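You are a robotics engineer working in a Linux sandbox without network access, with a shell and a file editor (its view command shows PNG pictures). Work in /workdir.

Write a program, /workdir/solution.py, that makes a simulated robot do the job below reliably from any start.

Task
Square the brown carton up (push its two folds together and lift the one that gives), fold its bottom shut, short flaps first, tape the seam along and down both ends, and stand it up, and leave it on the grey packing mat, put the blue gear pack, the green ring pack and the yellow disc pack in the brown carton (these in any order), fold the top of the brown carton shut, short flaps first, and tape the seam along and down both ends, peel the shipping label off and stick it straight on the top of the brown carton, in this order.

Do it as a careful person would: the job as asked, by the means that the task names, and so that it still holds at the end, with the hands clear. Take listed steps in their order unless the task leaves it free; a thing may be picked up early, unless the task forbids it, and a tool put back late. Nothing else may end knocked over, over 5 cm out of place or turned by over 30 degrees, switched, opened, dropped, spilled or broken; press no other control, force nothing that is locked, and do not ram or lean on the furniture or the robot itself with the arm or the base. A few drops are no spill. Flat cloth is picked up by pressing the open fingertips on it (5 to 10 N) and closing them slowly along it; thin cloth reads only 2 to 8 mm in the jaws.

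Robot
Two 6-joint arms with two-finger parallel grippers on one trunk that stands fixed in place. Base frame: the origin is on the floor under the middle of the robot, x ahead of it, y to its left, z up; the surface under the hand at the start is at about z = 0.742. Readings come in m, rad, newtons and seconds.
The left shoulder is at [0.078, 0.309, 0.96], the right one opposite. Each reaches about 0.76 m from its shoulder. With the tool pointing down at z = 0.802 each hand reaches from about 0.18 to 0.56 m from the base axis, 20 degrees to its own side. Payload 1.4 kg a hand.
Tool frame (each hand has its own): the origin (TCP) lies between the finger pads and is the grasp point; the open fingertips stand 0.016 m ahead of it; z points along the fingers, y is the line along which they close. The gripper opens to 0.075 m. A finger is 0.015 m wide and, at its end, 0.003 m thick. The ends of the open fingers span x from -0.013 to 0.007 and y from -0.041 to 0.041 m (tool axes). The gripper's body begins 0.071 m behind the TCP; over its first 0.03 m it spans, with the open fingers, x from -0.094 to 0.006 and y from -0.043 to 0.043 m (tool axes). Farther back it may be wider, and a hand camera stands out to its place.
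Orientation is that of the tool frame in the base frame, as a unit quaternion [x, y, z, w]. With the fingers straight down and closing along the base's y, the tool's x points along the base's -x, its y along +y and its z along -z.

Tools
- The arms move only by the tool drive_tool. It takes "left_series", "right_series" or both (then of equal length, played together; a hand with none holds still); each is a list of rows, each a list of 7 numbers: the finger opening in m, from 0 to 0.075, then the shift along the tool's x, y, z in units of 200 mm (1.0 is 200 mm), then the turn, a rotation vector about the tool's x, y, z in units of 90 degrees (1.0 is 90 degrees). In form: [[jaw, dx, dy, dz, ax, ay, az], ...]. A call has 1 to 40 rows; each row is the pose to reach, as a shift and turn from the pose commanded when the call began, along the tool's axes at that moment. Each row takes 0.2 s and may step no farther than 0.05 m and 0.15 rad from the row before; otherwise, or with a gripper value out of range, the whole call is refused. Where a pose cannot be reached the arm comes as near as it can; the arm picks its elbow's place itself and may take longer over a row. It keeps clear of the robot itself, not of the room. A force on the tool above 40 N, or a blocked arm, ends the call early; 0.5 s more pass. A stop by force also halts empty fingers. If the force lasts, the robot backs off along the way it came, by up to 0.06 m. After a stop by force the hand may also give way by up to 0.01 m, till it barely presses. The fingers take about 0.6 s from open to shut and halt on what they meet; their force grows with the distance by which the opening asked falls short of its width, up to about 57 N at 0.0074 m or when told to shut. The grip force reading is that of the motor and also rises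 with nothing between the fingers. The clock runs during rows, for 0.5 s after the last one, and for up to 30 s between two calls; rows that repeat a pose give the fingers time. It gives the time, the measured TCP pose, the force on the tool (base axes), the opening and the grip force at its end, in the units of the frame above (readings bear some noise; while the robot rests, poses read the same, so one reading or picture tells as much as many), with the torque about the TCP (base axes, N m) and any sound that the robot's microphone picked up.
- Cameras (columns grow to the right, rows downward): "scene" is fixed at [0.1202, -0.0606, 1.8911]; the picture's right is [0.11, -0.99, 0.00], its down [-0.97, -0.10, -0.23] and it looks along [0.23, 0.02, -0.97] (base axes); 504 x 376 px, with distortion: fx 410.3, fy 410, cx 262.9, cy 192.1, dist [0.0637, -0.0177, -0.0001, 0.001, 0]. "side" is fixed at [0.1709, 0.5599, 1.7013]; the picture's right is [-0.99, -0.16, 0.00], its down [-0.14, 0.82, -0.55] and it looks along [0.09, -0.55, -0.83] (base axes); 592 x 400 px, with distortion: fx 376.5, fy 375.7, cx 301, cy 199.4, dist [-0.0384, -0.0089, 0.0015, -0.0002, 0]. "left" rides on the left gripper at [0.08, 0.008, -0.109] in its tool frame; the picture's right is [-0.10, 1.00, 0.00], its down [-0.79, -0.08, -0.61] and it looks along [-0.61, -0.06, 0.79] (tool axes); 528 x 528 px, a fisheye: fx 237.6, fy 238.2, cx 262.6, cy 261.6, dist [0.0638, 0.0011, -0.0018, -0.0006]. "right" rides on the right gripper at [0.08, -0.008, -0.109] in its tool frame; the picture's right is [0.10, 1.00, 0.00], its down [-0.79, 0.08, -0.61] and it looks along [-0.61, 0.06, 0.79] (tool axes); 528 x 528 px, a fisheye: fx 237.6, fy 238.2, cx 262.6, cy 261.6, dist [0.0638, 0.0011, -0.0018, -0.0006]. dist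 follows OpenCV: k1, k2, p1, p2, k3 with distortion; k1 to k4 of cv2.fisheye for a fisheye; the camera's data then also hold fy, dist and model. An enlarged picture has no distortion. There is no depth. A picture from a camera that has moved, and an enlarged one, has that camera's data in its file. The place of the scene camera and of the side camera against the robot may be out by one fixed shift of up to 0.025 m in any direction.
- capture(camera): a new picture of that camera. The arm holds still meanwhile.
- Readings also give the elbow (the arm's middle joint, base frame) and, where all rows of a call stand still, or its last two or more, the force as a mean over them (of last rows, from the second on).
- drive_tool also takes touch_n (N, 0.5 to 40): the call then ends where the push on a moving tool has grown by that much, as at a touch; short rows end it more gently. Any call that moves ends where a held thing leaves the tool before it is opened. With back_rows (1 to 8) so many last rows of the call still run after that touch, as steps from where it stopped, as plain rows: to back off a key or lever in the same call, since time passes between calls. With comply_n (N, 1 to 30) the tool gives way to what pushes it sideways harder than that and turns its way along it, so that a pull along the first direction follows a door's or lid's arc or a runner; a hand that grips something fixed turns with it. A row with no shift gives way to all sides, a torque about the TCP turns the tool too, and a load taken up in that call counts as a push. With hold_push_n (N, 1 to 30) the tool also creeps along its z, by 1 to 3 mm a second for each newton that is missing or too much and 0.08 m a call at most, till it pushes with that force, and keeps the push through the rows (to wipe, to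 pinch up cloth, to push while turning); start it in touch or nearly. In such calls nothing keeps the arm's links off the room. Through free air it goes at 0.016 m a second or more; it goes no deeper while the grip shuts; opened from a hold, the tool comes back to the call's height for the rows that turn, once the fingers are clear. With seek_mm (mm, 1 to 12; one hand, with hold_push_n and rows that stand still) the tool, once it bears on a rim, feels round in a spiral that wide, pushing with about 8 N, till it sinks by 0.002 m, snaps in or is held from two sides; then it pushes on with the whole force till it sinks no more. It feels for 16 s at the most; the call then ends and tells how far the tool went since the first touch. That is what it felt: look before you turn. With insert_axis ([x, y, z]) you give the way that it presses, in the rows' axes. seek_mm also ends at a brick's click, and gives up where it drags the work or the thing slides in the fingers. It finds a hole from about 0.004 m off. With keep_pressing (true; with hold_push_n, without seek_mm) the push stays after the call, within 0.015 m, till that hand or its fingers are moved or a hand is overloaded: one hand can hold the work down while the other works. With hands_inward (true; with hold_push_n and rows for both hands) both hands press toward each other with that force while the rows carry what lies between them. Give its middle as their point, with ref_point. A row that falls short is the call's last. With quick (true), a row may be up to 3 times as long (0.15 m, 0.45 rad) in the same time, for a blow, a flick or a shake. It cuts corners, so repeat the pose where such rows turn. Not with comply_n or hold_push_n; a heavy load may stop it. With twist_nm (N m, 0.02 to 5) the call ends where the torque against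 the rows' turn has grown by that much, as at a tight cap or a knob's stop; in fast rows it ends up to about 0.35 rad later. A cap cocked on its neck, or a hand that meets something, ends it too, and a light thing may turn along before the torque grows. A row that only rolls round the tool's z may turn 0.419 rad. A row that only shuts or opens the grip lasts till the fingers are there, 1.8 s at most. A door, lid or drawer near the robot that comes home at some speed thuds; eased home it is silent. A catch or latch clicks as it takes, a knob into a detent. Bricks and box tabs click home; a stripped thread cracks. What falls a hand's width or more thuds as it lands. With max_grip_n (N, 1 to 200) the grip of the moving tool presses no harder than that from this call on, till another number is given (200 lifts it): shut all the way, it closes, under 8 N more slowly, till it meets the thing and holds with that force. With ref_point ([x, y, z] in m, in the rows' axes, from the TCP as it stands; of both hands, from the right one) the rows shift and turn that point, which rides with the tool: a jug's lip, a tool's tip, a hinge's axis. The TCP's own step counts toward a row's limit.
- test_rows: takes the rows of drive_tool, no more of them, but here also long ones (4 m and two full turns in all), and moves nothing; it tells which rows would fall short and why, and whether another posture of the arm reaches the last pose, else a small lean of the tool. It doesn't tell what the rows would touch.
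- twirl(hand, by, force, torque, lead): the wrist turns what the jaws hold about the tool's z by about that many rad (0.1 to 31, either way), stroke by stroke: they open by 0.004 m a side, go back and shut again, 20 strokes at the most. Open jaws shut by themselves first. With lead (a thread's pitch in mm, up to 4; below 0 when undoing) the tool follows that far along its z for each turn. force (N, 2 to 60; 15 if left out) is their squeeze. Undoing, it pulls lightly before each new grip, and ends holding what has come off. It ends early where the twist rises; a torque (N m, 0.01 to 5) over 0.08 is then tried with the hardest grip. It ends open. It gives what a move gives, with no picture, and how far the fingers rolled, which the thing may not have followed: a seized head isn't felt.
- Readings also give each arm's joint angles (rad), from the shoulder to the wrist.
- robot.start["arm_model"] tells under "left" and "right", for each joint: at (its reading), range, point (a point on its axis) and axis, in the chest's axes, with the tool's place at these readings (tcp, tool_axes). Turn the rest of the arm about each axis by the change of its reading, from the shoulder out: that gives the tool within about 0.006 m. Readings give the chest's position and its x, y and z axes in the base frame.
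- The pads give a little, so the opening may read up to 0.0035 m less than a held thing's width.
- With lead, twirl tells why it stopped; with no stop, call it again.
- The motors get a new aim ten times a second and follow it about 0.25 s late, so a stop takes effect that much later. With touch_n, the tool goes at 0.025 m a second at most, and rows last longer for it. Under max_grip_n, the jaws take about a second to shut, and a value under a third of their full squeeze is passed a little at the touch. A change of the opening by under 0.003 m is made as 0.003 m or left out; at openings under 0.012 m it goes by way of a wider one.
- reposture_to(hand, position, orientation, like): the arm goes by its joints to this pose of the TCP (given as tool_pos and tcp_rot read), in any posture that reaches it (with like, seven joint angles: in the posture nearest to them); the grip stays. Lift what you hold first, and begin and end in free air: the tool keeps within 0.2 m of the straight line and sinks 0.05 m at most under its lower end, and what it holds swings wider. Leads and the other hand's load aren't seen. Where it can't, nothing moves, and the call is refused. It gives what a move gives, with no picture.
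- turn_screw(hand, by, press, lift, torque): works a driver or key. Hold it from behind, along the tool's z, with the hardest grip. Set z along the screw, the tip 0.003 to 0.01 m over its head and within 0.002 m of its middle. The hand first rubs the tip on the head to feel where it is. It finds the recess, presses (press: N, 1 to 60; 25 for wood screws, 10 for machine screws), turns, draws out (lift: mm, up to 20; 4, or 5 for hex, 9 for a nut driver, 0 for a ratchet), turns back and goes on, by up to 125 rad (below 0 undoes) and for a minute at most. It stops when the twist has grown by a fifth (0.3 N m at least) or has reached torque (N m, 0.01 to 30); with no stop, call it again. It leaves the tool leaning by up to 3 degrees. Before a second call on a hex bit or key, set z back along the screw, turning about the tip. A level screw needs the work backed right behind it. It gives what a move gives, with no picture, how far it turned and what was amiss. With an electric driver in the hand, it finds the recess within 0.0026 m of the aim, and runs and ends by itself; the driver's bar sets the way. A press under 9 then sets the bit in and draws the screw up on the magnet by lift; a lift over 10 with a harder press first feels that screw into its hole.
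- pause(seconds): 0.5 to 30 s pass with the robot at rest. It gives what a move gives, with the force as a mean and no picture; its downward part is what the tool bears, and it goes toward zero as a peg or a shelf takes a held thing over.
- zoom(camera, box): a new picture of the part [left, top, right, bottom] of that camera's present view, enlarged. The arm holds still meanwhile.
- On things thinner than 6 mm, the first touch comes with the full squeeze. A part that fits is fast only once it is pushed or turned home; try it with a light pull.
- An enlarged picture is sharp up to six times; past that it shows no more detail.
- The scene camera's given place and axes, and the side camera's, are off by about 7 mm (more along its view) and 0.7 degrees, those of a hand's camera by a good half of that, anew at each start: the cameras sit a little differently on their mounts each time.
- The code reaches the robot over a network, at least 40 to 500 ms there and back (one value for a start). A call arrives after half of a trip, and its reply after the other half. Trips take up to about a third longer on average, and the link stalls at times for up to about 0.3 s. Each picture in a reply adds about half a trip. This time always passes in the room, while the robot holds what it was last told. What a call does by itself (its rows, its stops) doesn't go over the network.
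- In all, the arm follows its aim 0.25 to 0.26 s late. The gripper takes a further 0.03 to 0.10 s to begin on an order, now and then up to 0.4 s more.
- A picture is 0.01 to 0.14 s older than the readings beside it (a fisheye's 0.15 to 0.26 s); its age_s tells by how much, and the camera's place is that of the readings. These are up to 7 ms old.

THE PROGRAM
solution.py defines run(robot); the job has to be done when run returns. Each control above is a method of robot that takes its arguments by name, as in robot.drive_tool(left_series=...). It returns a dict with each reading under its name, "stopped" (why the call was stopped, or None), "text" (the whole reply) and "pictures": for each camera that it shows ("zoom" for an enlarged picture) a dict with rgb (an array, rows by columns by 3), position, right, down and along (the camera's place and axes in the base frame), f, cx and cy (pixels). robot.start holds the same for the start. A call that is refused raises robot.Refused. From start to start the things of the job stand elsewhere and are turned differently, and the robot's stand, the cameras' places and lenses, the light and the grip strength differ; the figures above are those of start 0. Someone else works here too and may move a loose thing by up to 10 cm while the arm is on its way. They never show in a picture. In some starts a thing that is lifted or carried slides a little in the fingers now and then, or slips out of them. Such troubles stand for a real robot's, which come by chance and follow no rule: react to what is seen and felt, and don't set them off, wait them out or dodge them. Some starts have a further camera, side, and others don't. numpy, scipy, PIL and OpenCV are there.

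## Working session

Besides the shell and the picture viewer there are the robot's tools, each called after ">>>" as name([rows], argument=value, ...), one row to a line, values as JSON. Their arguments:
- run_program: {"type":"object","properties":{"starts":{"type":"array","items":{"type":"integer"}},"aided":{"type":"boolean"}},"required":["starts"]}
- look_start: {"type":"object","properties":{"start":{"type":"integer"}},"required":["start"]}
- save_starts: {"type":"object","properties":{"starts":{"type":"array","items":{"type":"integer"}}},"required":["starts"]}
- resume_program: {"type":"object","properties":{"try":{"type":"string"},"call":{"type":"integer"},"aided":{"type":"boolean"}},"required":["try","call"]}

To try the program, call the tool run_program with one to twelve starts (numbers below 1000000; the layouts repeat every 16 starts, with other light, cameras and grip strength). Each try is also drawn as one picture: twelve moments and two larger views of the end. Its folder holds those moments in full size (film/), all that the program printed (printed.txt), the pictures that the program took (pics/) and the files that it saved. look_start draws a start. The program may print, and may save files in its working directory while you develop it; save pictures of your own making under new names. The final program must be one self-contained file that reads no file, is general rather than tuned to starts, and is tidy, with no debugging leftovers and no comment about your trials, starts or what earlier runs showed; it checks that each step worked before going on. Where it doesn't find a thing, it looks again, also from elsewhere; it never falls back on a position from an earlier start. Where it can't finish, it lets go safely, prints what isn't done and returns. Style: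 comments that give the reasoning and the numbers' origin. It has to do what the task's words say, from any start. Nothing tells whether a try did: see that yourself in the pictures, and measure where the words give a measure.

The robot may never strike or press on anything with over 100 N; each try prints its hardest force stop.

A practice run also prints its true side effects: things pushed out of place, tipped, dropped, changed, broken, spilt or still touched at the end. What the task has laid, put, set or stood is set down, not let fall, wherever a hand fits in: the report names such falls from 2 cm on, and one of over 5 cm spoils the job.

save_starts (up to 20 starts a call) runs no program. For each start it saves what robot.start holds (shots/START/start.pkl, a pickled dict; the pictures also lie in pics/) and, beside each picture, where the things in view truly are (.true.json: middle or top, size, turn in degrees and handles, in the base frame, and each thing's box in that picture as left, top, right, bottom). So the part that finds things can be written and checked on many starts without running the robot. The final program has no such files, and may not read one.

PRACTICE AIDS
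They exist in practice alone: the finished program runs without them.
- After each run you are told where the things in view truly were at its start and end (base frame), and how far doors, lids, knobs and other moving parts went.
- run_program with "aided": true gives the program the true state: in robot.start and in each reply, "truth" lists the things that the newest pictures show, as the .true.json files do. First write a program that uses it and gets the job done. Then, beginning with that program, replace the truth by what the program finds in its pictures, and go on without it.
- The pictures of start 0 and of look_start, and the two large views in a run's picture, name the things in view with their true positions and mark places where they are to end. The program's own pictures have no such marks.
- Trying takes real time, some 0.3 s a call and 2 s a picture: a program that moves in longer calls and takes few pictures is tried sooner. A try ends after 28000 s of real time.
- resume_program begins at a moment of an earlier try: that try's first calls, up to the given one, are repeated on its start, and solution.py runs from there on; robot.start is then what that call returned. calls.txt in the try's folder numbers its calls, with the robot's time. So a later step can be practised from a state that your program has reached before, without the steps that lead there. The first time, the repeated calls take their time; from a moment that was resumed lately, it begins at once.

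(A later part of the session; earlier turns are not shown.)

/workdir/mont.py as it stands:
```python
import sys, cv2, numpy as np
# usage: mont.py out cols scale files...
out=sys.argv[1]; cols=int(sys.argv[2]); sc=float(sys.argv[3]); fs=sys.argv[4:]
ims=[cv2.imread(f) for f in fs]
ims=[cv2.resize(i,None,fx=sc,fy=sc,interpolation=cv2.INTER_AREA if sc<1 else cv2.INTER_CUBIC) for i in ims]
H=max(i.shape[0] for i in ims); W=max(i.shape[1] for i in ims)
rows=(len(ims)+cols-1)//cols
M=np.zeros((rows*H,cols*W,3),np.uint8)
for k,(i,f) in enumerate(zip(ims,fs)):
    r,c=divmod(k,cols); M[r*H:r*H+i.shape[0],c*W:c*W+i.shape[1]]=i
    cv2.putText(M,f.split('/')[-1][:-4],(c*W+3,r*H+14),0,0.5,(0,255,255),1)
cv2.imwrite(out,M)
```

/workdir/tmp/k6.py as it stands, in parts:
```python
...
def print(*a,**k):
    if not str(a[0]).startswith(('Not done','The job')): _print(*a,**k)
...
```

```bash
cd /workdir; cat prog/p9_job.py
```

```text
# ---------------------------------------------------------------------------------------------------------
# The job
# ---------------------------------------------------------------------------------------------------------
# A fit or a search that finds nothing to work with fails with one of the latter two.
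TROUBLES = Mishap, ValueError, IndexError


def back_off(rig):
    """After a mishap: ends both hands' pushes at once, takes note of a load that has slipped out, and draws clear."""
    for arm in rig.arms:
        if not arm.in_step:
            rig.regain_step(arm)
    with contextlib.suppress(Mishap):
        rig.move({arm: arm.pose for arm in rig.arms}, dict.fromkeys(rig.arms, 0 * Z), least=2, rest=3)
    for arm in rig.arms:
        if arm.held and arm.gap < 0.01:
            thing, arm.held, fell = arm.held, None, arm.pose @ arm.load
            thing.pose, thing.share = flat_pose(*place(fell)[:2], heading(fell[:3, 0]), thing.rest_z), 0
            rig.things.append(thing)
        with contextlib.suppress(Mishap):
            if not arm.held and arm.gap > 0.001:
                rig.set_jaw(arm, np.clip(arm.gap, 0.025, OPEN))
            if np.delete(arm.body(), np.s_[HAND_SPHERES:ARM_SPHERES], 0)[:, 2].min() < 1:
                away = hovering(arm.aim @ pose(-0.02 * Z * (not arm.held)), 0.02)
                way = [T for T in (away, hovering(away, 0.04)) if arm.joints(T)[1] > 0.05]
                # Where the hand can't go straight up, the shoulder alone lifts it.
                rig.move({arm: way or arm.tool(arm.joints(arm.aim)[0] + (0, -0.12, 0, 0, 0, 0))}, step=0.012)
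    for arm in rig.arms:
        if not arm.held:
            with contextlib.suppress(Mishap):
                rig.park(arm)


class Job:
    """Each step looks, and tells that its goal is reached or else acts once."""

    def __init__(self, robot):
        self.rig = Rig(robot)
        self.carton, self.gun, self.feeder = Carton(), new_gun(), new_feeder()
        self.packs = [new_pack(colour) for colour in ("green", "blue", "yellow")]
        self.packed = {}        # the poses of the packs that are in the carton, in the frame of its foot
        self.views, self.flat_place, self.gun_home, self.gun_stand = [], None, None, None
        self.labelling = None
        self.doubt = None       # about the carton, since it was last seen
        self.fussy = False      # about the carton's place: so it is after a mishap, till the carton has been moved
        self.count = 0          # of the steps that are done
        self.lifts = 0          # of the flat carton's fold
        self.tries = 0          # of an act that the present step doesn't repeat without end

    def steps(self):
        """What is to be done, how, and in how many rounds at most."""
        def closing(end):
            return [(f"fold the {flap} {end} flap", functools.partial(self.fold, flap), 9)
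                    for flap in ("left", "right", "back", "front")] + [(f"tape the {end}", self.tape, 16)]

        return [("find the things", self.survey, 6), ("make room", self.make_room, 8),
                ("slide the flat carton into reach", self.slide, 9), ("square the carton up", self.square, 14),
                ("stand it on its top", self.stand, 5), *closing("bottom"),
                ("lay the gun aside", self.lay_gun_aside, 6), ("stand the carton up", self.turn_over, 9),
                *((f"put the {pack.name} in", functools.partial(self.stow, pack), 16) for pack in self.packs),
                *closing("top"), ("stick the label on", self.label, 7), ("leave the carton on the mat", self.leave, 2),
                ("put the gun back", self.return_gun, 10)]

    def look(self):
        if self.doubt is not None:
            see_carton(self.rig, self.carton, **self.doubt)
        self.doubt = None
        for pack, at in self.packed.items():
            pack.pose = self.carton.foot @ at

    def room(self, space, ample, hand=False):
        """The gap between a box and the feeder with its label (and the `hand` that peels it), as far as it matters."""
        part, local = self.feeder.edges[:2]
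        spheres = np.c_[place(self.feeder.local[part]) + local, 0 * part]
        if hand:
            spheres = np.vstack([spheres, np.c_[LABEL_PLACE - np.outer(np.arange(6) * 0.03, Y), np.full(6, 0.018)]])
        return min(box_gaps(carry_spheres(self.feeder.pose, spheres), space).min(), ample)

    def goal(self, posture):
        """Where the carton is to stand: on the mat, where both hands reach it and the leaflet, the gun and the label leave
        room. Bottom up it may stand partly beside the mat."""
        x, y, _ = place(self.rig.mat)
        if posture == "bottom up":
            x, y = max(0.44, x - 0.14), min(-0.165, y + 0.14)
        else:
            x, y = np.clip(0.44, x - 0.075, x + 0.075), np.clip(-0.165, y - 0.09, y + 0.09)
        return max(flat_pose(x, y - np.arange(9) * 0.01, -85.5, MAT_Z), key=lambda foot: 0.15 * foot[1, 3] + self.room(
            (foot, vec(LENGTH / 2 + THICK, WIDTH / 2 + THICK, 0.18)), 0.025, posture == "upright"))

    def squaring_room(self, foot):
        """When the flat carton is squared up, its left wall leans out by 45 degrees."""
        wall = foot @ pose(-X * (WIDTH + LENGTH) / 2, turn(Y, -45))
        return self.room((wall @ pose((0.05, 0, WIDTH / 2)), vec(0.05, LONG_CREASE + FLAP, WIDTH / 2)), 0.009)

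    def flat_goal(self):
        """The pose for squaring up that leaves the label most room, of those at which both hands have enough."""
        x, y, _ = place(self.rig.mat)
        x, y = np.clip(0.49, x - 0.06, x + 0.06), np.clip(-0.12, y + 0.06, y + 0.09)
        changes = np.array(list(itertools.product((0, -0.012), -0.012 * np.arange(7), (0, 5))))
        feet = flat_pose(*(changes + (x, y, -108)).T, MAT_Z) @ pose(X * WIDTH / 2)
        feet = shifted(feet, -np.outer(np.maximum(toward_leaflet(self.rig, self.carton, feet), 0), X))
        merits = [self.squaring_room(foot) - 0.15 * norm(change * (1, 1, 0.003)) for foot, change in zip(feet, changes)]

        def tried(option):
            (foot, enough), carton = option, self.carton.posed(shear=2)
            carton.lay(*place(foot)[:2], heading(foot[:3, 0]), False)
            plan_squaring(self.rig, carton, enough)
            return foot

        return first_of(tried, [*((foot, 0.45) for foot in feet[np.argsort(merits)[::-1]]), (feet[0], 0.1)])

    def off(self, goal, shift, yaw):
        return (np.abs(place(goal) - place(self.carton.foot))[:2] > shift).any() or abs(
            wrap(self.carton.yaw - heading(goal[:3, 0]))) > yaw

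    def overhang(self):
        """How far the carton's walls stand out over the mat's edge."""
        return (np.abs(carry(inverse(self.rig.mat), self.carton.corners()[:32])) - MAT_HALF)[:, :2].max()

    def survey(self):
        rig, things = self.rig, [self.carton, self.gun, self.feeder, *self.packs]
        if not self.views:
            self.views = get_bearings(rig)
        missing = [thing for thing in things if thing.share < 0.42 and find_anywhere(thing, self.views, rig.mat) < 0.42]
        note('   found', *(t.name + ' %.2f' % t.share for t in things))  #dev
        if missing:
            for arm in rig.arms:
                around = carry(rig.mat, MAT_POINTS[::4] - 0.25 * MIRROR[arm.name] * Y)
                self.views.append(look_from(rig, arm, around, (0.3, 0.55), avoid=self.views))
            return False
        face_flat_right(self.carton, nearest_views(self.views, place(self.carton.pose), 6))
        report(rig, self.carton, [], (self.carton.pose, 0))  #dev
        rig.things = things
        rig.boxes.pop("unseen", None)
        see(rig, self.gun, [rig.right], 0.015, 8)      # from afar, the turns of these two are uncertain
        see_feeder(rig, self.feeder)
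        self.views, self.gun_home = [], self.gun.pose
        return True

    def see_pack(self, pack):
        first_of(lambda arm: see(self.rig, pack, [arm], 0.015, 8), self.rig.arms[::1 if pack.pose[1, 3] > 0.13 else -1])

    def make_room(self):
        """Moves a pack that the standing carton would come too near to, for its own sake or for the hand's."""
        rig, ends = self.rig, [self.goal(posture) for posture in ("bottom up", "upright")]
        space = blend(*ends, 0.5), vec(LENGTH / 2 + 0.005, WIDTH / 2 + 0.005 + norm(place(ends[0]) - place(ends[1])) / 2, 0.18)
        for pack in self.packs:
            gap = box_gaps(carry_spheres(pack.pose, pack.spheres), space).min()
            rig.boxes["carton's space"] = space
            hindered = gap < 0.025 or gap < 0.06 and upright_grips(rig, pack, alike(pack, np.arange(4) / 4)).max() < 0.5
            spots, handy = free_spots(rig, pack) if hindered else (None, None)
            del rig.boxes["carton's space"]
            if hindered:
                self.see_pack(pack)
                return bring_pack(rig, pack, handy if len(handy) else spots)
        return True

    def slide(self):
        self.look()
        goal = self.flat_place = self.flat_goal() if self.flat_place is None else self.flat_place
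        roomy = self.squaring_room(self.carton.foot) > self.squaring_room(goal) - 0.009
        if self.tries == 2 or roomy and not self.off(goal, *((0.008, 3) if self.fussy else ((0.015, 0.02), 6))):
            self.tries = 0
            return True
        self.tries += not self.off(goal, (0.015, 0.02), 6)      # a slide comes out within some 6 mm
        self.doubt = dict(shift=0.02, yaw=8, shear=0.5)
        slide_flat(self.rig, self.carton, goal)

    def square(self):
        self.look()
        shear = self.carton.angle("shear")
        if shear > 75:
            return True
        if shear < 15 and (self.fussy or self.lifts) and not self.slide():
            return False
        self.doubt = dict(shear=10, others=[self.carton.sheared(angle) for angle in (shear, 30, 55)])
        # The hand's height is known to about 2 mm, and the ledge that it pins is 3.5 mm high.
        self.lifts += 1
        square_up(self.rig, self.carton, (0, 0.002, -0.002)[(self.lifts - 1) % 3])

    def stand(self):
        self.look()
        if self.carton.standing:
            return True
        self.doubt = dict(shift=0.015, others=[copy.copy(self.carton)])
        stand_up(self.rig, self.carton, self.goal("bottom up"))

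    def in_place(self):
        """Draws the carton back by a long flap if the work has shifted it, unless tape holds that flap down."""
        self.look()
        carton, upright = self.carton, self.carton.form[5] > 45
        goal = self.goal("upright" if upright else "bottom up")
        astray = self.off(goal, *((0.01, 3) if self.fussy else (0.025, 8))) or upright and self.overhang() > 0.015
        if astray and carton.angle("front") < 60:
            self.doubt, self.fussy = dict(shift=0.015), False
            drag_carton(self.rig, carton, goal, sum(pack.mass for pack in self.packed))
        return self.doubt is None

    def fold(self, flap):
        self.look()
        # The packs keep a short flap from going down as far as in the empty carton.
        if self.carton.angle(flap) > (36 if flap in ("front", "back") else 72 if self.packed else 85):
            return True
        if self.in_place():
            self.doubt = dict(shift=0.015, yaw=6, scan=[flap])
            if flap in ("front", "back"):
                fold_long_flap(self.rig, self.carton, flap)
            elif flap == "left" and not self.packed and abs(self.carton.angle("shear") - 90) > 2.5 and not self.tries:
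                self.tries = 1
                true_up(self.rig, self.carton)
            else:
                self.tries = 0
                fold_short_flap(self.rig, self.carton, flap, not self.packed)

    def tape(self):
        rig, gun = self.rig, self.gun
        self.look()
        if self.tries and (tape_lies(rig, self.carton) or self.tries == 3 and self.carton.angle("front") > 75):
            return True
        for flap in ("back", "front"):      # the fingers that hold the flaps shut have to land outside their edges
            if self.carton.angle(flap) < 33:
                return self.fold(flap)
        if not self.in_place():
            return False
        rig.park(rig.left)
        see_gun(rig, gun)
        if not can_take_gun(rig, gun):
            return move_gun(rig, gun, self.gun_home, False)
        self.gun_stand = gun.pose if self.gun_stand is None else self.gun_stand
        pick_up(rig, rig.right, gun, gun.pose @ WORKING_GRIP, HANDLE_OPENING, HANDLE_WIDTH)
        rig.right.source = self.gun_stand, HANDLE_OPENING
        taping = Taping(rig, self.carton, not self.packed)
        self.doubt = dict(shift=0.015, yaw=6, scan=["front", "back"])
        taping.begin()
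        taping.finish()
        self.tries += 1
        taping.part()

    def lay_gun_aside(self):
        """The gun has been put back by now. If it slipped on the way, it may lie where the carton is to swing."""
        rig, gun = self.rig, self.gun
        if gun.share == 0:
            see_gun(rig, gun)
        if box_gaps(carry_spheres(gun.pose, gun.spheres), (self.carton.foot, vec(0.17, 0.2, 0.2))).min() > 0:
            return True
        move_gun(rig, gun, self.gun_home, False)

    def return_gun(self):
        see_gun(self.rig, self.gun)
        miss = twist_between(self.gun.pose, self.gun_home)
        if norm(miss[:2]) < 0.02 and norm(miss[3:]) < math.radians(12):
            return True
        move_gun(self.rig, self.gun, self.gun_home, True)

    def turn_over(self):
        self.look()
        carton = self.carton
        if carton.standing and carton.form[5] > 45:
            return True
        self.doubt = dict(shift=0.015, yaw=6, others=carton.tumbled())
        if carton.pose[0, 2] < -0.6:        # its open end faces the robot
            stand_up(self.rig, carton, self.goal("upright"))
        else:
            roll_over(self.rig, carton, self.goal("bottom up"))

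    def fetch(self, pack):
        """Brings a pack to where the right hand can take it upright. If there's no room, the nearest other one gives way."""
        spots = free_spots(self.rig, pack)[1]
        if not len(spots):
            pack = min((other for other in self.packs if other is not pack and other not in self.packed),
                       key=lambda other: norm(place(other.pose) - ARM_BASE["right"]))
            self.see_pack(pack)
            spots = free_spots(self.rig, pack)[0]
            spots = spots[norm(place(spots) - place(pack.pose)) > 0.12]
        bring_pack(self.rig, pack, spots)

    def stow(self, pack):
        rig, carton, (first, second, _) = self.rig, self.carton, self.packs
        if not self.in_place():
            return False
        if pack.share == 0 and inside(carton, pack) is not None:    # it has slipped out over the carton
            look_inside(rig, carton, pack)
            if pack.share < 0.3:
                self.see_pack(pack)
        at = inside(carton, pack)
        if at is not None:
            self.packed[pack] = inverse(carton.foot) @ pack.pose
            if pack is not first or abs(at[1]) > WIDTH / 2 - pack.halves[0, 1] - 0.007:
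                return True
            del self.packed[pack]
            push_aside(rig, carton, pack, np.sign(at[1]))
        else:
            self.see_pack(pack)
            likes = alike(pack, np.arange(4) / 4)
            free = upright_grips(rig, pack, likes)
            if free.max() < 0.4:
                return self.fetch(pack)
            rig.park(rig.left)
            take_pack(rig, rig.right, pack, likes[free.argmax()], pack_grip(pack))
            across = 0.008 if pack is first else -0.008 * np.sign(inside(carton, first)[1])
            lower_pack(rig, carton, across, FLOOR + 2 * second.halves[0, 2] * (pack not in (first, second)))
        look_inside(rig, carton, pack)

    def label(self):
        """A label that is neither on the carton nor in the feeder still clings to the finger, and is laid again."""
        rig, labelling = self.rig, self.labelling
        self.look()
        if labelling and not labelling.pinched and labelling.lies_on_carton():
            return True
        if not labelling or not labelling.pinched and labelling.is_in_feeder():
            self.feeder.screens = self.carton.boxes()
            see_feeder(rig, self.feeder)
            labelling = self.labelling = first_of(lambda option: Labelling(rig, self.feeder, self.carton, *option),
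                                                  list(itertools.product((0.6, 0.1), rig.arms)))
            labelling.peel()
            mark(self, 'peeled')  #dev
        self.doubt = {}
        labelling.stick()
        labelling.smooth()

    def leave(self):
        self.look()
        return self.overhang() < 0.04

    def empty_hands(self):
        for arm in self.rig.arms:
            if arm.held:
                put_back(self.rig, arm)

    def achieve(self, what, step, rounds):
        for _ in range(rounds):
            try:
                self.empty_hands()
                if step():
                    return True
            except TROUBLES as trouble:
                print(f"Trouble with the step '{what}': {trouble}.")
                if not isinstance(trouble, Mishap): print('END', __import__('traceback').format_exc()[-500:])  #dev
                self.fussy = True
                back_off(self.rig)
        return False

    def work(self):
        steps = self.steps()
        while self.count < len(steps) and self.achieve(*steps[self.count]):
            self.count, self.tries, self.fussy = self.count + 1, 0, False
            mark(self, steps[self.count - 1][0])  #dev
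            if self.count == STOP[0]: return  #dev
        undone = [what for what, _, _ in steps[self.count:]]
        if not self.achieve("draw the hands clear", lambda: [self.rig.park(arm) for arm in self.rig.arms], 3):
            undone.append("draw the hands clear")
        print("Not done: " + "; ".join(undone) if undone else "The job is done.")


def run(robot):
    Job(robot).work()
```

```bash
cd /workdir; ls runs/111_start34/pics | grep png | tail -22 | tr '\n' ' '; sed -n 23,36p runs/111_start34/log.txt | cut -c1-200; ls runs/111_start34/film; python3 - <<'E'
from PIL import Image
im=Image.open('/workdir/runs/111_start34/film.png'); print(im.size)
E
```

```text
174_left.png 177_right.png 179_left.png 181_right.png 184_left.png 186_right.png 188_left.png 190_right.png 193_left.png 195_right.png 204_left.png 206_right.png 209_left.png 211_right.png 213_left.png 215_right.png 218_left.png 220_right.png 222_left.png 224_right.png 228_left.png 230_right.png == slide the flat carton into reach at call 82, t 146, real 197
    check 85 0.92 0.84 [-2 -0 1]
    check 86 0.87 0.80 [-1 1 -0]
   >> 89 ["left hand out of reach, approached as far as the arm can: row 2 (row 2: the arm would meet the robot's body; short by 0.006 m and 0.017 rad)"]
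END probe [0.1 1.5] edge -98
END   pin [1.8 4.4 10.9] along -15 rise 3.9 higher 0.0 [448 -265 744] -108 t0 b
   opens [-0.42 -0.86 -0.62] [436 -248 822] -102 t37 bbf=0 fbf=-0 lbf=1 rbf=-0 btf=0 ftf=0 ltf=0 rw=2
   fits [-0.69 -0.86 -0.86 -0.82 -0.47 -0.09 -0.12 -0.32]
   fits [-0.69 -0.86 -0.86 -0.82 -0.47 -0.09 -0.12 -0.32 -0.42 -0.09 -0.08 -0.23]
   fits [-0.31 -0.48 -0.62 -0.60 -0.16 -0.41 -0.49 -0.41]
   fits [-0.31 -0.48 -0.62 -0.60 -0.16 -0.41 -0.49 -0.41 -0.43 0.14 -0.50 -0.52]
   fits [-0.04 0.23 -0.62 -0.59 -0.16 0.12 -0.31 -0.26]
   fits [-0.04 0.23 -0.62 -0.59 -0.16 0.12 -0.31 -0.26 -0.20 0.21 -0.27 -0.37]
Trouble with the step 'square the carton up': the carton is not to be seen.
00_0s.png
01_23s.png
02_41s.png
03_70s.png
04_101s.png
05_125s.png
06_164s.png
07_197s.png
08_253s.png
09_325s.png
10_396s.png
11_488s.png
(1280, 1000)
```

```bash
cd /workdir; ls runs/111_start34/pics | grep png | sed -n 22,34p | tr '\n' ' '; d=runs/111_start34; python3 mont.py tmp/a.png 3 0.7 $d/film/06_164s.png $d/film/07_197s.png $d/film/11_488s.png $(ls $d/pics/*.png | awk -F/ '{split($4,a,"_"); if (a[1]+0>121 && a[1]+0<140) print}' | head -6)
```

```text
049_left.png 051_right.png 054_left.png 057_right.png 061_left.png 070_left.png 083_left.png 090_right.png 099_left.png 102_right.png 106_right.png 107_left.png 119_left.png 
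```

View /workdir/tmp/a.png

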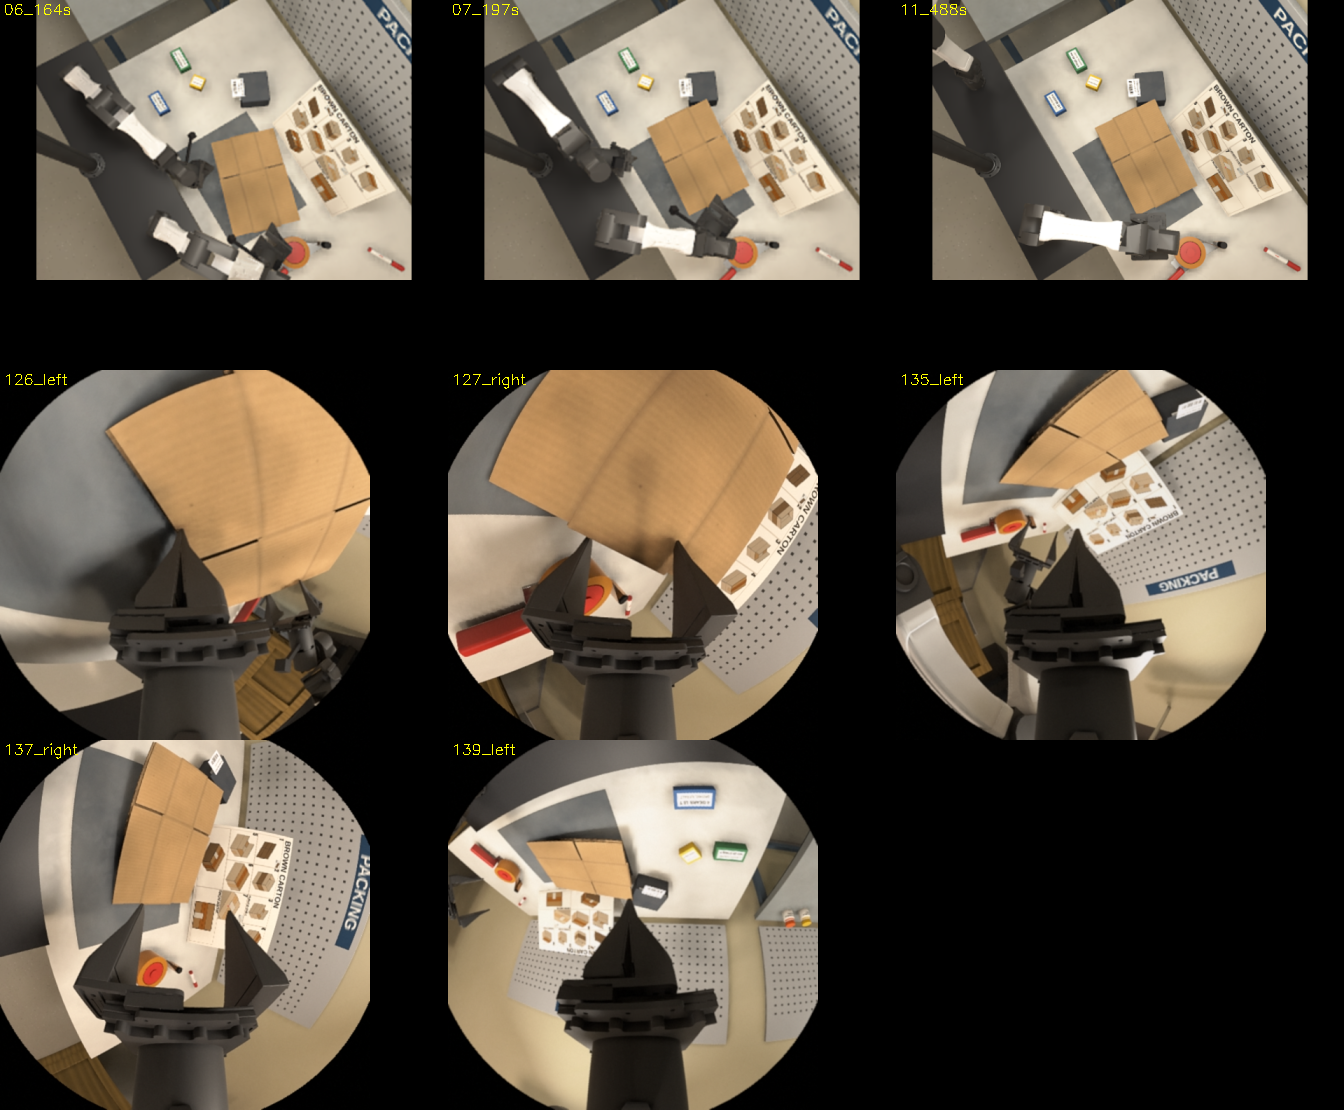

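```bash
cd /workdir; for s in 104 106 96 98; do echo == $s; grep -B3 -A1 "robot's body" runs/110_start$s/log.txt | cut -c1-130 | grep -v '^--' | sed 's/out of reach, approached as far as the arm can//' | head -14; done; cat prog/p7_tape.py
```

```text
== 104
    266 5.0 [-125 -41] [4 1 4] [-0 1 0] rip 
    267 5.0 [-125 -56] [4 -0 -1] [-0 1 1] rip 
    268 0.0 [-125 -56] [1 -1 -7] [-1 2 5]  
   >> 269 ["right hand : row 1 (row 1: the arm would meet the robot's body; short by
    270 0.0 [-131 -62] [6 0 -1] [-4 1 6]  [357 -186 868] -84 t90 bbf=90 fbf=90 lbf=92 rbf=91 btf=4 ftf=1 ltf=0 rtf=-0 rw=87
    628 0.5 [-106 12] [-9 1 -0] [-2 1 0]  [516 -170 794] -85 t90 bbf=90 fbf=90 lbf=90 rbf=90 btf=90 ftf=90 ltf=92 rtf=94 rw=87
    629 0.0 [-141 12] [-1 0 -2] [-1 1 1]  
    630 0.0 [-142 0] [-1 -1 -5] [-0 1 4]  
   >> 631 ["right hand : row 8 (row 8: the arm would meet the robot's body; short by
    631 0.0 [-138 -11] [2 -1 -1] [-1 2 5]  
    639 5.0 [-126 -41] [-0 1 -1] [0 0 9] rip [516 -171 794] -86 t90 bbf=90 fbf=90 lbf=90 rbf=90 btf=90 ftf=90 ltf=92 rtf=94 rw=87
    640 5.0 [-126 -56] [-1 -1 -3] [0 1 11] rip 
    641 0.0 [-126 -56] [-1 -1 11] [1 1 4]  
   >> 642 ["right hand : row 1 (row 1: the arm would meet the robot's body; short by
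== 106
    652 5.0 [-125 -41] [-2 -2 1] [0 1 2] rip [512 -153 794] -85 t90 bbf=90 fbf=90 lbf=90 rbf=90 btf=90 ftf=90 ltf=97 rtf=99 rw=87
    653 5.0 [-125 -56] [-2 -5 -3] [0 4 4] rip 
    654 0.0 [-125 -56] [-12 9 1] [7 -2 3]  
   >> 655 ["right hand : row 1 (row 1: the arm would meet the robot's body; short by
    655 0.0 [-132 -62] [-7 11 6] [12 -8 -0]  
   >> 656 ["right hand : row 2 (row 2: the arm would meet the robot's body; short by
    656 0.0 [-132 -62] [-8 9 12] [16 -14 -7]  
   >> 657 ["right hand : row 1 (row 1: the arm would meet the robot's body; short by
    657 0.0 [-132 -62] [-9 9 12] [22 -19 -15]  
   >> 658 ["right hand : row 1 (row 1: the arm would meet the robot's body; short by
    659 0.0 [-132 -62] [-9 9 13] [27 -25 -22]  [512 -153 794] -85 t90 bbf=90 fbf=90 lbf=90 rbf=90 btf=90 ftf=90 ltf=97 rtf=99 rw=8
== 96
    700 5.0 [-125 -26] [-0 1 3] [0 -1 4] rip 
    702 5.0 [-125 -41] [0 0 0] [0 -1 4] rip [518 -160 794] -83 t90 bbf=90 fbf=90 lbf=90 rbf=90 btf=90 ftf=90 ltf=97 rtf=97 rw=87
    703 5.0 [-125 -56] [1 -1 1] [0 -1 3] rip 
   >> 704 ["right hand : row 2 (row 2: the arm would meet the robot's body; short by
    704 0.0 [-125 -56] [2 -3 3] [-1 1 1]  
   >> 705 ["right hand : row 1 (row 1: the arm would meet the robot's body; short by
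    705 0.0 [-131 -62] [8 -3 9] [-6 3 -4]  
== 98
    638 0.5 [-106 12] [-6 -0 -1] [-4 3 0]  
    639 0.0 [-142 12] [-9 3 -2] [1 2 1]  
    641 0.0 [-142 0] [-1 1 -3] [2 1 3]  [516 -196 794] -84 t90 bbf=90 fbf=90 lbf=90 rbf=90 btf=90 ftf=90 ltf=94 rtf=93 rw=88
   >> 642 ["right hand : row 10 (row 10: the arm would meet the robot's body; short 
    642 0.0 [-137 -11] [3 -2 -0] [-0 2 3]  
    648 5.0 [-125 -26] [-1 2 -4] [0 1 8] rip 
    649 5.0 [-125 -41] [-1 2 2] [0 -0 7] rip 
    650 5.0 [-126 -56] [-0 0 2] [0 -0 5] rip 
   >> 651 ["right hand : row 2 (row 2: the arm would meet the robot's body; short by
    652 0.0 [-126 -56] [1 -4 1] [-1 2 5]  [516 -196 794] -84 t90 bbf=90 fbf=90 lbf=90 rbf=90 btf=90 ftf=90 ltf=94 rtf=93 rw=88


# ---------------------------------------------------------------------------------------------------------
# The tape gun. It is drawn from right to left, with the right hand pointing forward and its camera on the side
# of the roll. The wrist can't take the gun that way as it lies at first, so it is turned on the table before.
# ---------------------------------------------------------------------------------------------------------
HANDLE_WIDTH, HANDLE_DIAGONAL, HANDLE_OPENING, ROLLER_RADIUS = 0.022, 0.038, 0.06, 0.012
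EDGE_SLOPES = -21.6, -7     # of the handle, when its end and the roll or the roller bear the gun
WORKING_GRIP = holding(vec(-0.045, HANDLE[1], -0.018), attitude(0, 10, 180))        # in the gun's frame


def can_take_gun(rig, gun):
    grip = gun.pose @ WORKING_GRIP
    free = rig.freedom(rig.right, np.array([grip, poised(grip)]), HANDLE_OPENING, but=["gun"], beside=FAR_AWAY)
    return free.min() > 0.4 and not rolled(gun)


def height_for(gun, R):
    """The heights at which the gun, with these axes, just touches the table."""
    return TABLE_Z - (R @ carry(inverse(gun.pose), gun.corners()).T)[..., 2, :].min(-1)


def rolled(gun):
    """By how much the gun lies turned about its handle: 0, or 90 or 180 either way."""
    return 90 * round(math.atan2(*gun.pose[2, 1:3]) / (math.pi / 2))


def see_gun(rig, gun):
    """After a fall it may lie right, on its back, or on either edge."""
    if gun.share > 0 and not rolled(gun):
        return see(rig, gun, [rig.right], 0.015, 8)
    states = [gun, *(copy.copy(gun) for _ in range(3))]
    for state, R in zip(states, turn(Y, (0, 0, *EDGE_SLOPES)) @ turn(X, (0, 180, -90, 90))):
        state.rest = pose(Z * (height_for(state, R) - gun.rest_z), R)
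        state.pose = flat_pose(*place(state.pose)[:2], heading(state.pose[:3, 0]), gun.rest_z) @ state.rest
    gun.share = 0
    see(rig, gun, [rig.right], 0.01, 6, others=states[1:], lost=True)


def carry_gun(rig, gun, options, tips=False):
    """Takes the gun by its handle from above, and sets it down elsewhere. Each of the options has a function that
    makes goals, tells the good ones and names a further tool pose that has to be free, and ranges of values for it.
    If reach is short, the hand leans across the handle, which then turns to lie flat in the jaws."""
    arm, level = rig.right, pose(HANDLE * Y, turn(X, -rolled(gun)))

    def plan(option):
        most_lean, (make_goals, ranges) = option

        def make(along, depth, tilt, lean, way_round, *values):
            grips = level @ holding(np.c_[along, 0 * along, depth], attitude(0, tilt, 180 * (way_round > 0)))
            snug = pose(HANDLE, turn(X, lean)) @ pose(-HANDLE)
            goals, good, further = make_goals(grips, *values)
            way = np.stack([gun.pose @ snug @ grips, goals @ grips, further], 1)
            return only(good, np.concatenate([way, poised(way)], 1)), goals, snug

        grip = [(-0.11, -0.06, -0.045), (-0.019, -0.018, -0.004), (-60, 20, 60), (-most_lean, 0, most_lean), (-1, -0.2, 1)]
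        return rig.plan(arm, "move the gun", make, grip + ranges,
                        {0: {"touched": gun.boxes()[:8:2]}, **dict.fromkeys(range(1, 6), {})},
                        gap=HANDLE_OPENING, but=["gun"], beside=FAR_AWAY, tip=0)

    way, goal, snug = first_of(plan, list(itertools.product((0, 40), options)))
    pick_up(rig, arm, gun, way[0], HANDLE_OPENING, (HANDLE_WIDTH, HANDLE_DIAGONAL), snug=snug)
    arm.source = goal, HANDLE_OPENING, 0, tips
    rig.travel(arm, hovering(goal, 0.04) @ inverse(arm.load))
    set_down(rig, arm, *arm.source)


def room_for_gun(rig, gun, goals, margin):
    """Whether it lies clear of the rest there, with its roll well on the table."""
    free = [box_gaps(carry_spheres(goals, gun.spheres), box).min(1) for box in rig.obstacles(["gun", "table"])]
    return (np.min(free, 0) > margin) & (carry(goals, ROLL)[:, 0] > rig.mat[0, 3] - 0.15)


def right_gun(rig, gun):
    """Rolls it about its handle, from its back onto an edge, or from an edge toward its right side. The hand can't lie
    flat on the table, so the gun tips the rest of that way by itself, as it does from 65 degrees down."""
    on_edge = rolled(gun) % 180

    def make_goals(grips, x, y, yaw, side, roll, raised):
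        side = np.sign(rolled(gun)) if on_edge else np.where(side > 0, 1, -1)
        slopes = 0 if on_edge else np.where(side < 0, *EDGE_SLOPES)
        R = turn(Z, yaw) @ turn(Y, slopes + raised) @ turn(X, side * roll)
        goals = pose(np.c_[x, y, height_for(gun, R)], R)
        return goals, room_for_gun(rig, gun, goals, 0.05), goals @ grips @ pose(-0.04 * Z)

    ranges = [(0.32, 0.52), (-0.68, -0.45), (-180, 180), (-1, 1), (25, 30, 52) if on_edge else (80, 90, 102), (-3, 0, 25)]
    carry_gun(rig, gun, [(make_goals, ranges)], tips=True)


def move_gun(rig, gun, home, to_home):
    """Carries the gun home, or to a stand near its home at which the working grip can be taken. One that has
    fallen far off or askew goes there bit by bit."""
    if rolled(gun):
        return right_gun(rig, gun)
    start = heading(gun.pose[:3, 0])

    def option(near, share):
        final = near == share == 1

        def make_goals(grips, x, y, yaw):
            ends = place(gun.pose)[:2] * (1 - near) + near * place(home)[:2] + np.c_[x, y]
            goals = flat_pose(*ends.T, start + share * wrap(heading(home[:3, 0]) + yaw - start), gun.rest_z)
            off_mat = carry(goals, ROLL)[:, 1] < rig.mat[1, 3] - MAT_HALF[1] - 0.06
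            good = room_for_gun(rig, gun, goals, 0.03) & (off_mat | (not final)) | (final and to_home)
            return goals, good, goals @ (WORKING_GRIP if final and not to_home else grips)

        if final and to_home:
            return make_goals, [(-0.012, 0, 0.012), (-0.012, 0, 0.012), (-8, 0, 8)]
        return make_goals, [(-0.17, np.clip(0.37 - home[0, 3], -0.13, -0.02), 0.02), (-0.04, 0.02, 0.06), (15, 40, 80)]

    carry_gun(rig, gun, [option(*shares) for shares in ((1, 1), (1, 0.6), (1, 0.3), (0.5, 0.5), (0.5, 0.1))])


class Taping:
    """The plan to lay one strip: up the right wall, along the seam and down the left wall. Places are those of the
    roller's axis, along the carton and up from its top. The gun's pitch is 0 with its handle level and ahead of
    the roller; the normals are the angles of the taped surface, from 0 at the right wall to 180 at the left one."""
    TAIL = 0.056

    def __init__(self, rig, carton, light):
        self.rig, self.carton, self.arm, self.light = rig, carton, rig.right, light
        self.top = carton.pose @ pose(Z * (LONG_CREASE + THICK / 2))
        self.lead = np.zeros(3)     # by how much the aim leads the roller
        self.holding = False        # whether the left hand holds the flaps shut
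        wall, on = LENGTH / 2 + THICK + ROLLER_RADIUS, ROLLER_RADIUS
        # Stretches of rows: along, up, the shares of the three pitches (first wall, top, last wall), normal, push.
        # The tape takes from 4 N on. The soft arm would shoot off a corner with that, so these are passed lightly.
        self.stretches = {
            "near": [(wall + 0.02, -self.TAIL, 1, 0, 0, 0, 0)],
            "wall": [(wall, up, 1, 0, 0, 0, 5.5) for up in (-self.TAIL, -0.04, -0.022, -0.009)],
            "corner": [(wall, -0.007, 1, 0, 0, 0, 0.5), (wall - 0.003, on, 0.9, 0.1, 0, 45, 0),
                       (0.102, on + 0.002, 0.8, 0.2, 0, 90, 0)],
            "first": [(a, on, 1 - u, u, 0, 90, 7.5) for a, u in ((0.1, 0.2), (0.085, 0.4), (0.065, 0.65), (0.045, 0.85))],
            "seam": [(a, on, 0, 1, 0, 90, 7) for a in np.linspace(0.02, -0.08, 5)] + [(-0.1, on, 0, 1, 0, 90, 5.5)],
            "off": [(-0.106, on, 0, 1, 0, 90, 0.5), (-wall - 0.016, on, 0, 0.8, 0.2, 90, 0),
                    (-wall - 0.016, 0, 0, 0.3, 0.7, 135, 0), (-wall - 0.012, -0.011, 0, 0, 1, 180, 0)],
            "far": [(-wall, up, 0, 0, 1, 180, 5) for up in np.linspace(-0.011, -self.TAIL, 4)],
            "lift": [(-wall, -self.TAIL, 0, 0, 1, 180, 0), (-wall - 0.006, -self.TAIL - 0.006, 0, 0, 1, 180, 0)],
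            # The roll keeps the blade from reaching the tape here. Drawn out by 0.095 m, the tape parts at the tail.
            "part": [(-wall - out, up - self.TAIL, 0, u, 1 - u, 180, 0) for out, up, u in (
                (0.04, 0, 0.2), (0.07, 0.015, 0.6), (0.09, 0.035, 1), (0.1, 0.06, 1), (0.1, 0.09, 1))]}
        # The flatter the gun stands at the last wall, the better; steeper, it leaves the left arm more room.
        options = list(itertools.product((0.3, 0.05), (-4, 2, 6, 10, 14), [True])) + [(0.05, -4, False)] * (not light)
        self.keys, self.pitches, self.hold, self.far_hold = first_of(self.plan, options)

    def tools(self, rows, pitches):
        rows = np.array(rows, float)
        R = turn(Y, pitches @ rows[:, 2:5].T) @ turn(X, 90)
        return self.top @ holding(np.c_[rows[:, 0], 0 * rows[:, 0], rows[:, 1]], R, ROLLER) @ inverse(self.arm.load)

    def plan(self, option):
        """The gun's way, and the left hand's two holds beside it."""
        (enough, far, held), rig, shut = option, self.rig, self.carton.posed(front=90, back=90).boxes()
        rows = [self.stretches[name][-1] for name in ("near", "corner", "first", "seam", "off", "far", "part")]
        front, back = self.carton.angle("front"), self.carton.angle("back")
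        over_edges = axes(self.top) @ (0, FLAP / 2 * (sind(front) - sind(back)), FLAP * cosd(min(front, back, 45)) + 0.02)

        def make_draw(*pitches):
            return self.tools(rows, np.transpose(pitches)), np.transpose(pitches)

        def make_hold(along, azimuth, tilt):
            # The open fingers press a long flap each, near the left end.
            R = attitude(azimuth, tilt)
            way = self.top @ holding(np.outer(along, X), R, leading(R, -Z) * (1, 0, 1))
            return np.stack([shifted(way, over_edges), way], 1), leading(R, -Z) * (1, 0, 1)

        def make_far_hold(along, across, azimuth, tilt, roll):
            # The hand reaches over the right one and presses on the top, so that the carton stands the roller.
            R = attitude(azimuth, tilt, roll)
            way = self.top @ holding(np.c_[along, across, 0 * along], R, leading(R, -Z))
            return np.stack([hovering(way, 0.03), way], 1), leading(R, -Z)

        keys, pitches = rig.plan(self.arm, "draw the tape", make_draw, [(88, 100, 108), (50, 62, 75), far + vec(-4, 0, 3)],
                                 dict.fromkeys(range(7), {}), enough, but=["carton"], beside=FAR_AWAY, touched=shut)
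        beside = self.arm.spheres(self.arm.joints(keys)[0])
        # The robot keeps the links apart by their commands, and that of the pressing left arm lies lower.
        beside[4:, HAND_SPHERES:ARM_SPHERES, 2] += 0.02 if self.light else 0.012
        far_hold = held and rig.plan(
            rig.left, "hold the carton", make_far_hold, [(-0.1, -0.04), (-0.066, 0.066), (-40, 50), (30, 75), (-70, 70)],
            {0: {}, 1: {}}, enough, gap=0, but=["carton"], beside=np.vstack(beside[4:6]), touched=shut[:4])
        hold = rig.plan(rig.left, "hold the flaps", make_hold, [(-0.09, -0.06, -0.04), (-20, 0, 35), (20, 35, 56)],
                        {0: {"gap": OPEN}, 1: {"gap": 0.022, "beside": np.vstack(beside[:3])}}, enough,
                        but=["carton"], beside=beside[0], touched=shut)
        return keys, pitches, hold, far_hold

    def reach(self, row, tolerance=None, harder=0):
        """Draws the roller to a row, if need be again till it is within the tolerance. The arm is so soft that its
        push on the surface can be set outright, while along that the lag has to be worked off. Tells how far the
        surface has given way."""
        rig, arm, T = self.rig, self.arm, self.tools([row], self.pitches)[0]
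        arm.point = carry(arm.load, ROLLER)
        normal = axes(self.top) @ turn(Y, -row[5]) @ X
        along = np.eye(3) - np.outer(normal, normal) * (row[6] > 0)
        ways, pushes = {}, {arm: -(row[6] + harder) * normal}
        if self.holding:        # the left hand takes up most of the push on the wall
            ways[rig.left] = rig.left.aim
            pushes[rig.left] = rig.left.bearable(np.clip(-0.75 * pushes[arm] @ self.top[:3, 0], 2, 4.5) * self.top[:3, 0] - 14 * Z)
        for _ in range(4 if tolerance else 1):
            rig.move({**ways, arm: shifted(T, along @ self.lead)}, pushes, step=0.008, least=2, rest=1)
            miss = carry(T, arm.point) - arm.where()
            self.lead = np.clip(along @ (self.lead + 0.6 * miss), -0.03, 0.03)
            taped(rig, self, '%.1f' % (row[6] + harder), T)  #dev
            if row[5] == 90 and row[6] > 0 and miss @ normal > 0.018:
                raise Mishap("the roller has missed the carton")
            if norm(along @ miss) < (tolerance or 0):
                break
        if norm(along @ miss) > 0.045 and not rig.hears("snap"):
            raise Mishap("the gun is caught")
        return miss @ normal

    def roll(self, name, tolerance=0.012):
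        """Goes through a stretch. Tape that takes is heard coming off the roll; if it isn't, the roller goes over
        the stretch again, harder. Tells whether it took."""
        rows = self.stretches[name]
        for harder in (0, 2):
            self.rig.heard = []
            for row in rows:
                given = self.reach(row, tolerance * (row is rows[-1] or row is rows[0] and harder > 0), harder)
            if name == "wall" and given > 0.006:        # the carton has slid
                self.top = self.top @ pose(-X * (given - 0.003))
            if rows[-1][6] < 4 or self.rig.hears("rip"):
                return True
            note('   no rip', name)  #dev
        return False

    def hold_shut(self):
        """The open left fingers land outside the edges of the long flaps and close in as these go down, since near
        their edges they take less force. The soft arm would slide off one of them, so its lag across the seam is
        worked off on the way. It leans toward the roller, which spares its wrist."""
        rig, arm, (way, self.rig.left.point) = self.rig, self.rig.left, self.hold
        front, back = self.carton.angle("front"), self.carton.angle("back")
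        rest, across, lead = min((front + back) / 2, 90), self.top[:3, 1], 0
        rig.travel(arm, way[0], OPEN)
        check_carton(rig, arm, self.carton)
        for jaw, angle in ((OPEN, rest - 6), (OPEN, 55), (0.056, 66), (0.04, 78), (0.028, 90)):
            height = (WIDTH - jaw) / 2 / math.tan(math.radians(max(angle, rest - 6)))
            T = shifted(way[1], height * Z + across * FLAP / 2 * (sind(front) - sind(back)) * min((90 - angle) / 50, 1))
            # A flap's force grows from where it rests to where it has been folded before; both take up to 13 N.
            arm.jaw, force = jaw, 13 * (np.clip((angle / rest - 1) / 0.85, 0, 1) if angle < 90 else 1)
            for _ in range(4):
                rig.move({arm: shifted(T, lead * across)}, {arm: arm.bearable(force * (0.17 * self.top[:3, 0] - Z))},
                         step=0.008, least=2, rest=1)
                miss = carry(T, arm.point) - arm.where()
                lead, force = lead + 0.7 * miss @ across, force + 1.5 * (miss[2] < -0.004)
                held(rig, self, angle, miss, lead)  #dev
                if abs(miss @ across) < 0.003 and miss[2] > -0.004 or abs(miss @ across) > 0.018:
                    break
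            if abs(miss @ across) > 0.009:
                raise Mishap("the fingers slide off the flaps")
        self.carton.form = self.carton.posed(front=49, back=49).form    # as they would spring back
        if miss[2] < -0.006:
            raise Mishap("the flaps don't go down")
        self.holding = True

    def begin(self):
        rig, carton, (left, right), (hold, _) = self.rig, self.carton, self.rig.arms, self.hold
        rig.travel(right, self.keys[0])
        self.hold_shut()
        watch(rig, left, level=1)  #dev
        see_held(rig, right)
        self.roll("near", 0.004)
        if not self.roll("wall"):
            raise Mishap("the tape doesn't take")
        self.roll("corner", 0.004)
        self.roll("first")
        rig.move({left: [hold[1], hovering(hold[1], 0.015), hovering(hold[1], 0.02) @ pose(-0.03 * Z)]},
                 {left: np.zeros((3, 3))}, least=2)
        carton.form, self.holding = carton.posed(front=90, back=90).form, False
        rig.park(left)

    def finish(self):
        rig, left = self.rig, self.rig.left
        self.roll("seam", 0.007)
        self.roll("off", 0.005)
        see_held(rig, self.arm)
        if self.far_hold:
            hold, left.point = self.far_hold
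            rig.travel(left, hold[0], 0)
            rig.move({left: hold[1]}, step=0.01)
            rig.move({left: hold[1]}, {left: left.bearable(-(11 if self.light else 5) * Z)}, least=3, rest=1)
        self.roll("far", 0.008)

    def part(self):
        rig, left = self.rig, self.rig.left
        self.roll("lift")
        if self.far_hold:
            rig.move({left: self.far_hold[0][::-1]}, {left: np.zeros((2, 3))}, least=2)
            rig.park(left)
        for row in self.stretches["part"]:
            self.reach(row)
            if rig.hears("snap"):
                break


def tape_lies(rig, carton):
    """Whether the strip shows all along the seam and on both end walls. It is 0.048 m wide, and more orange than the
    card beside it."""
    top, across = carton.pose @ pose(Z * (LONG_CREASE + THICK / 2)), np.arange(-0.064, 0.065, 0.004)
    for arm in rig.arms:
        outward = MIRROR[arm.name] * X
        track = np.vstack([np.outer((0.1, 0.07, 0.04, 0.01), outward),
                           outward * (LENGTH / 2 + THICK) - np.outer((0.012, 0.022, 0.032), Z)])
        points = carry(top, track[:, None] + np.outer(across, Y))
        view = look_from(rig, arm, np.vstack(points), (0.2, 0.3), (30, 55), facing=axes(top) @ outward)
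        tints = view.tint(view.sample(view.log, view.project(points))).sum(-1)
        contrast = np.median(tints[:, np.abs(across) < 0.014], 1) - np.median(tints[:, np.abs(across) > 0.038], 1)
        strip_seen(rig, carton, view, contrast, unit(place(view.frame) - points[5, 16]) @ axes(top))  #dev
        if contrast[:4].min() < 0.2 or np.median(contrast[4:]) < 0.045:
            return False
    return True
```

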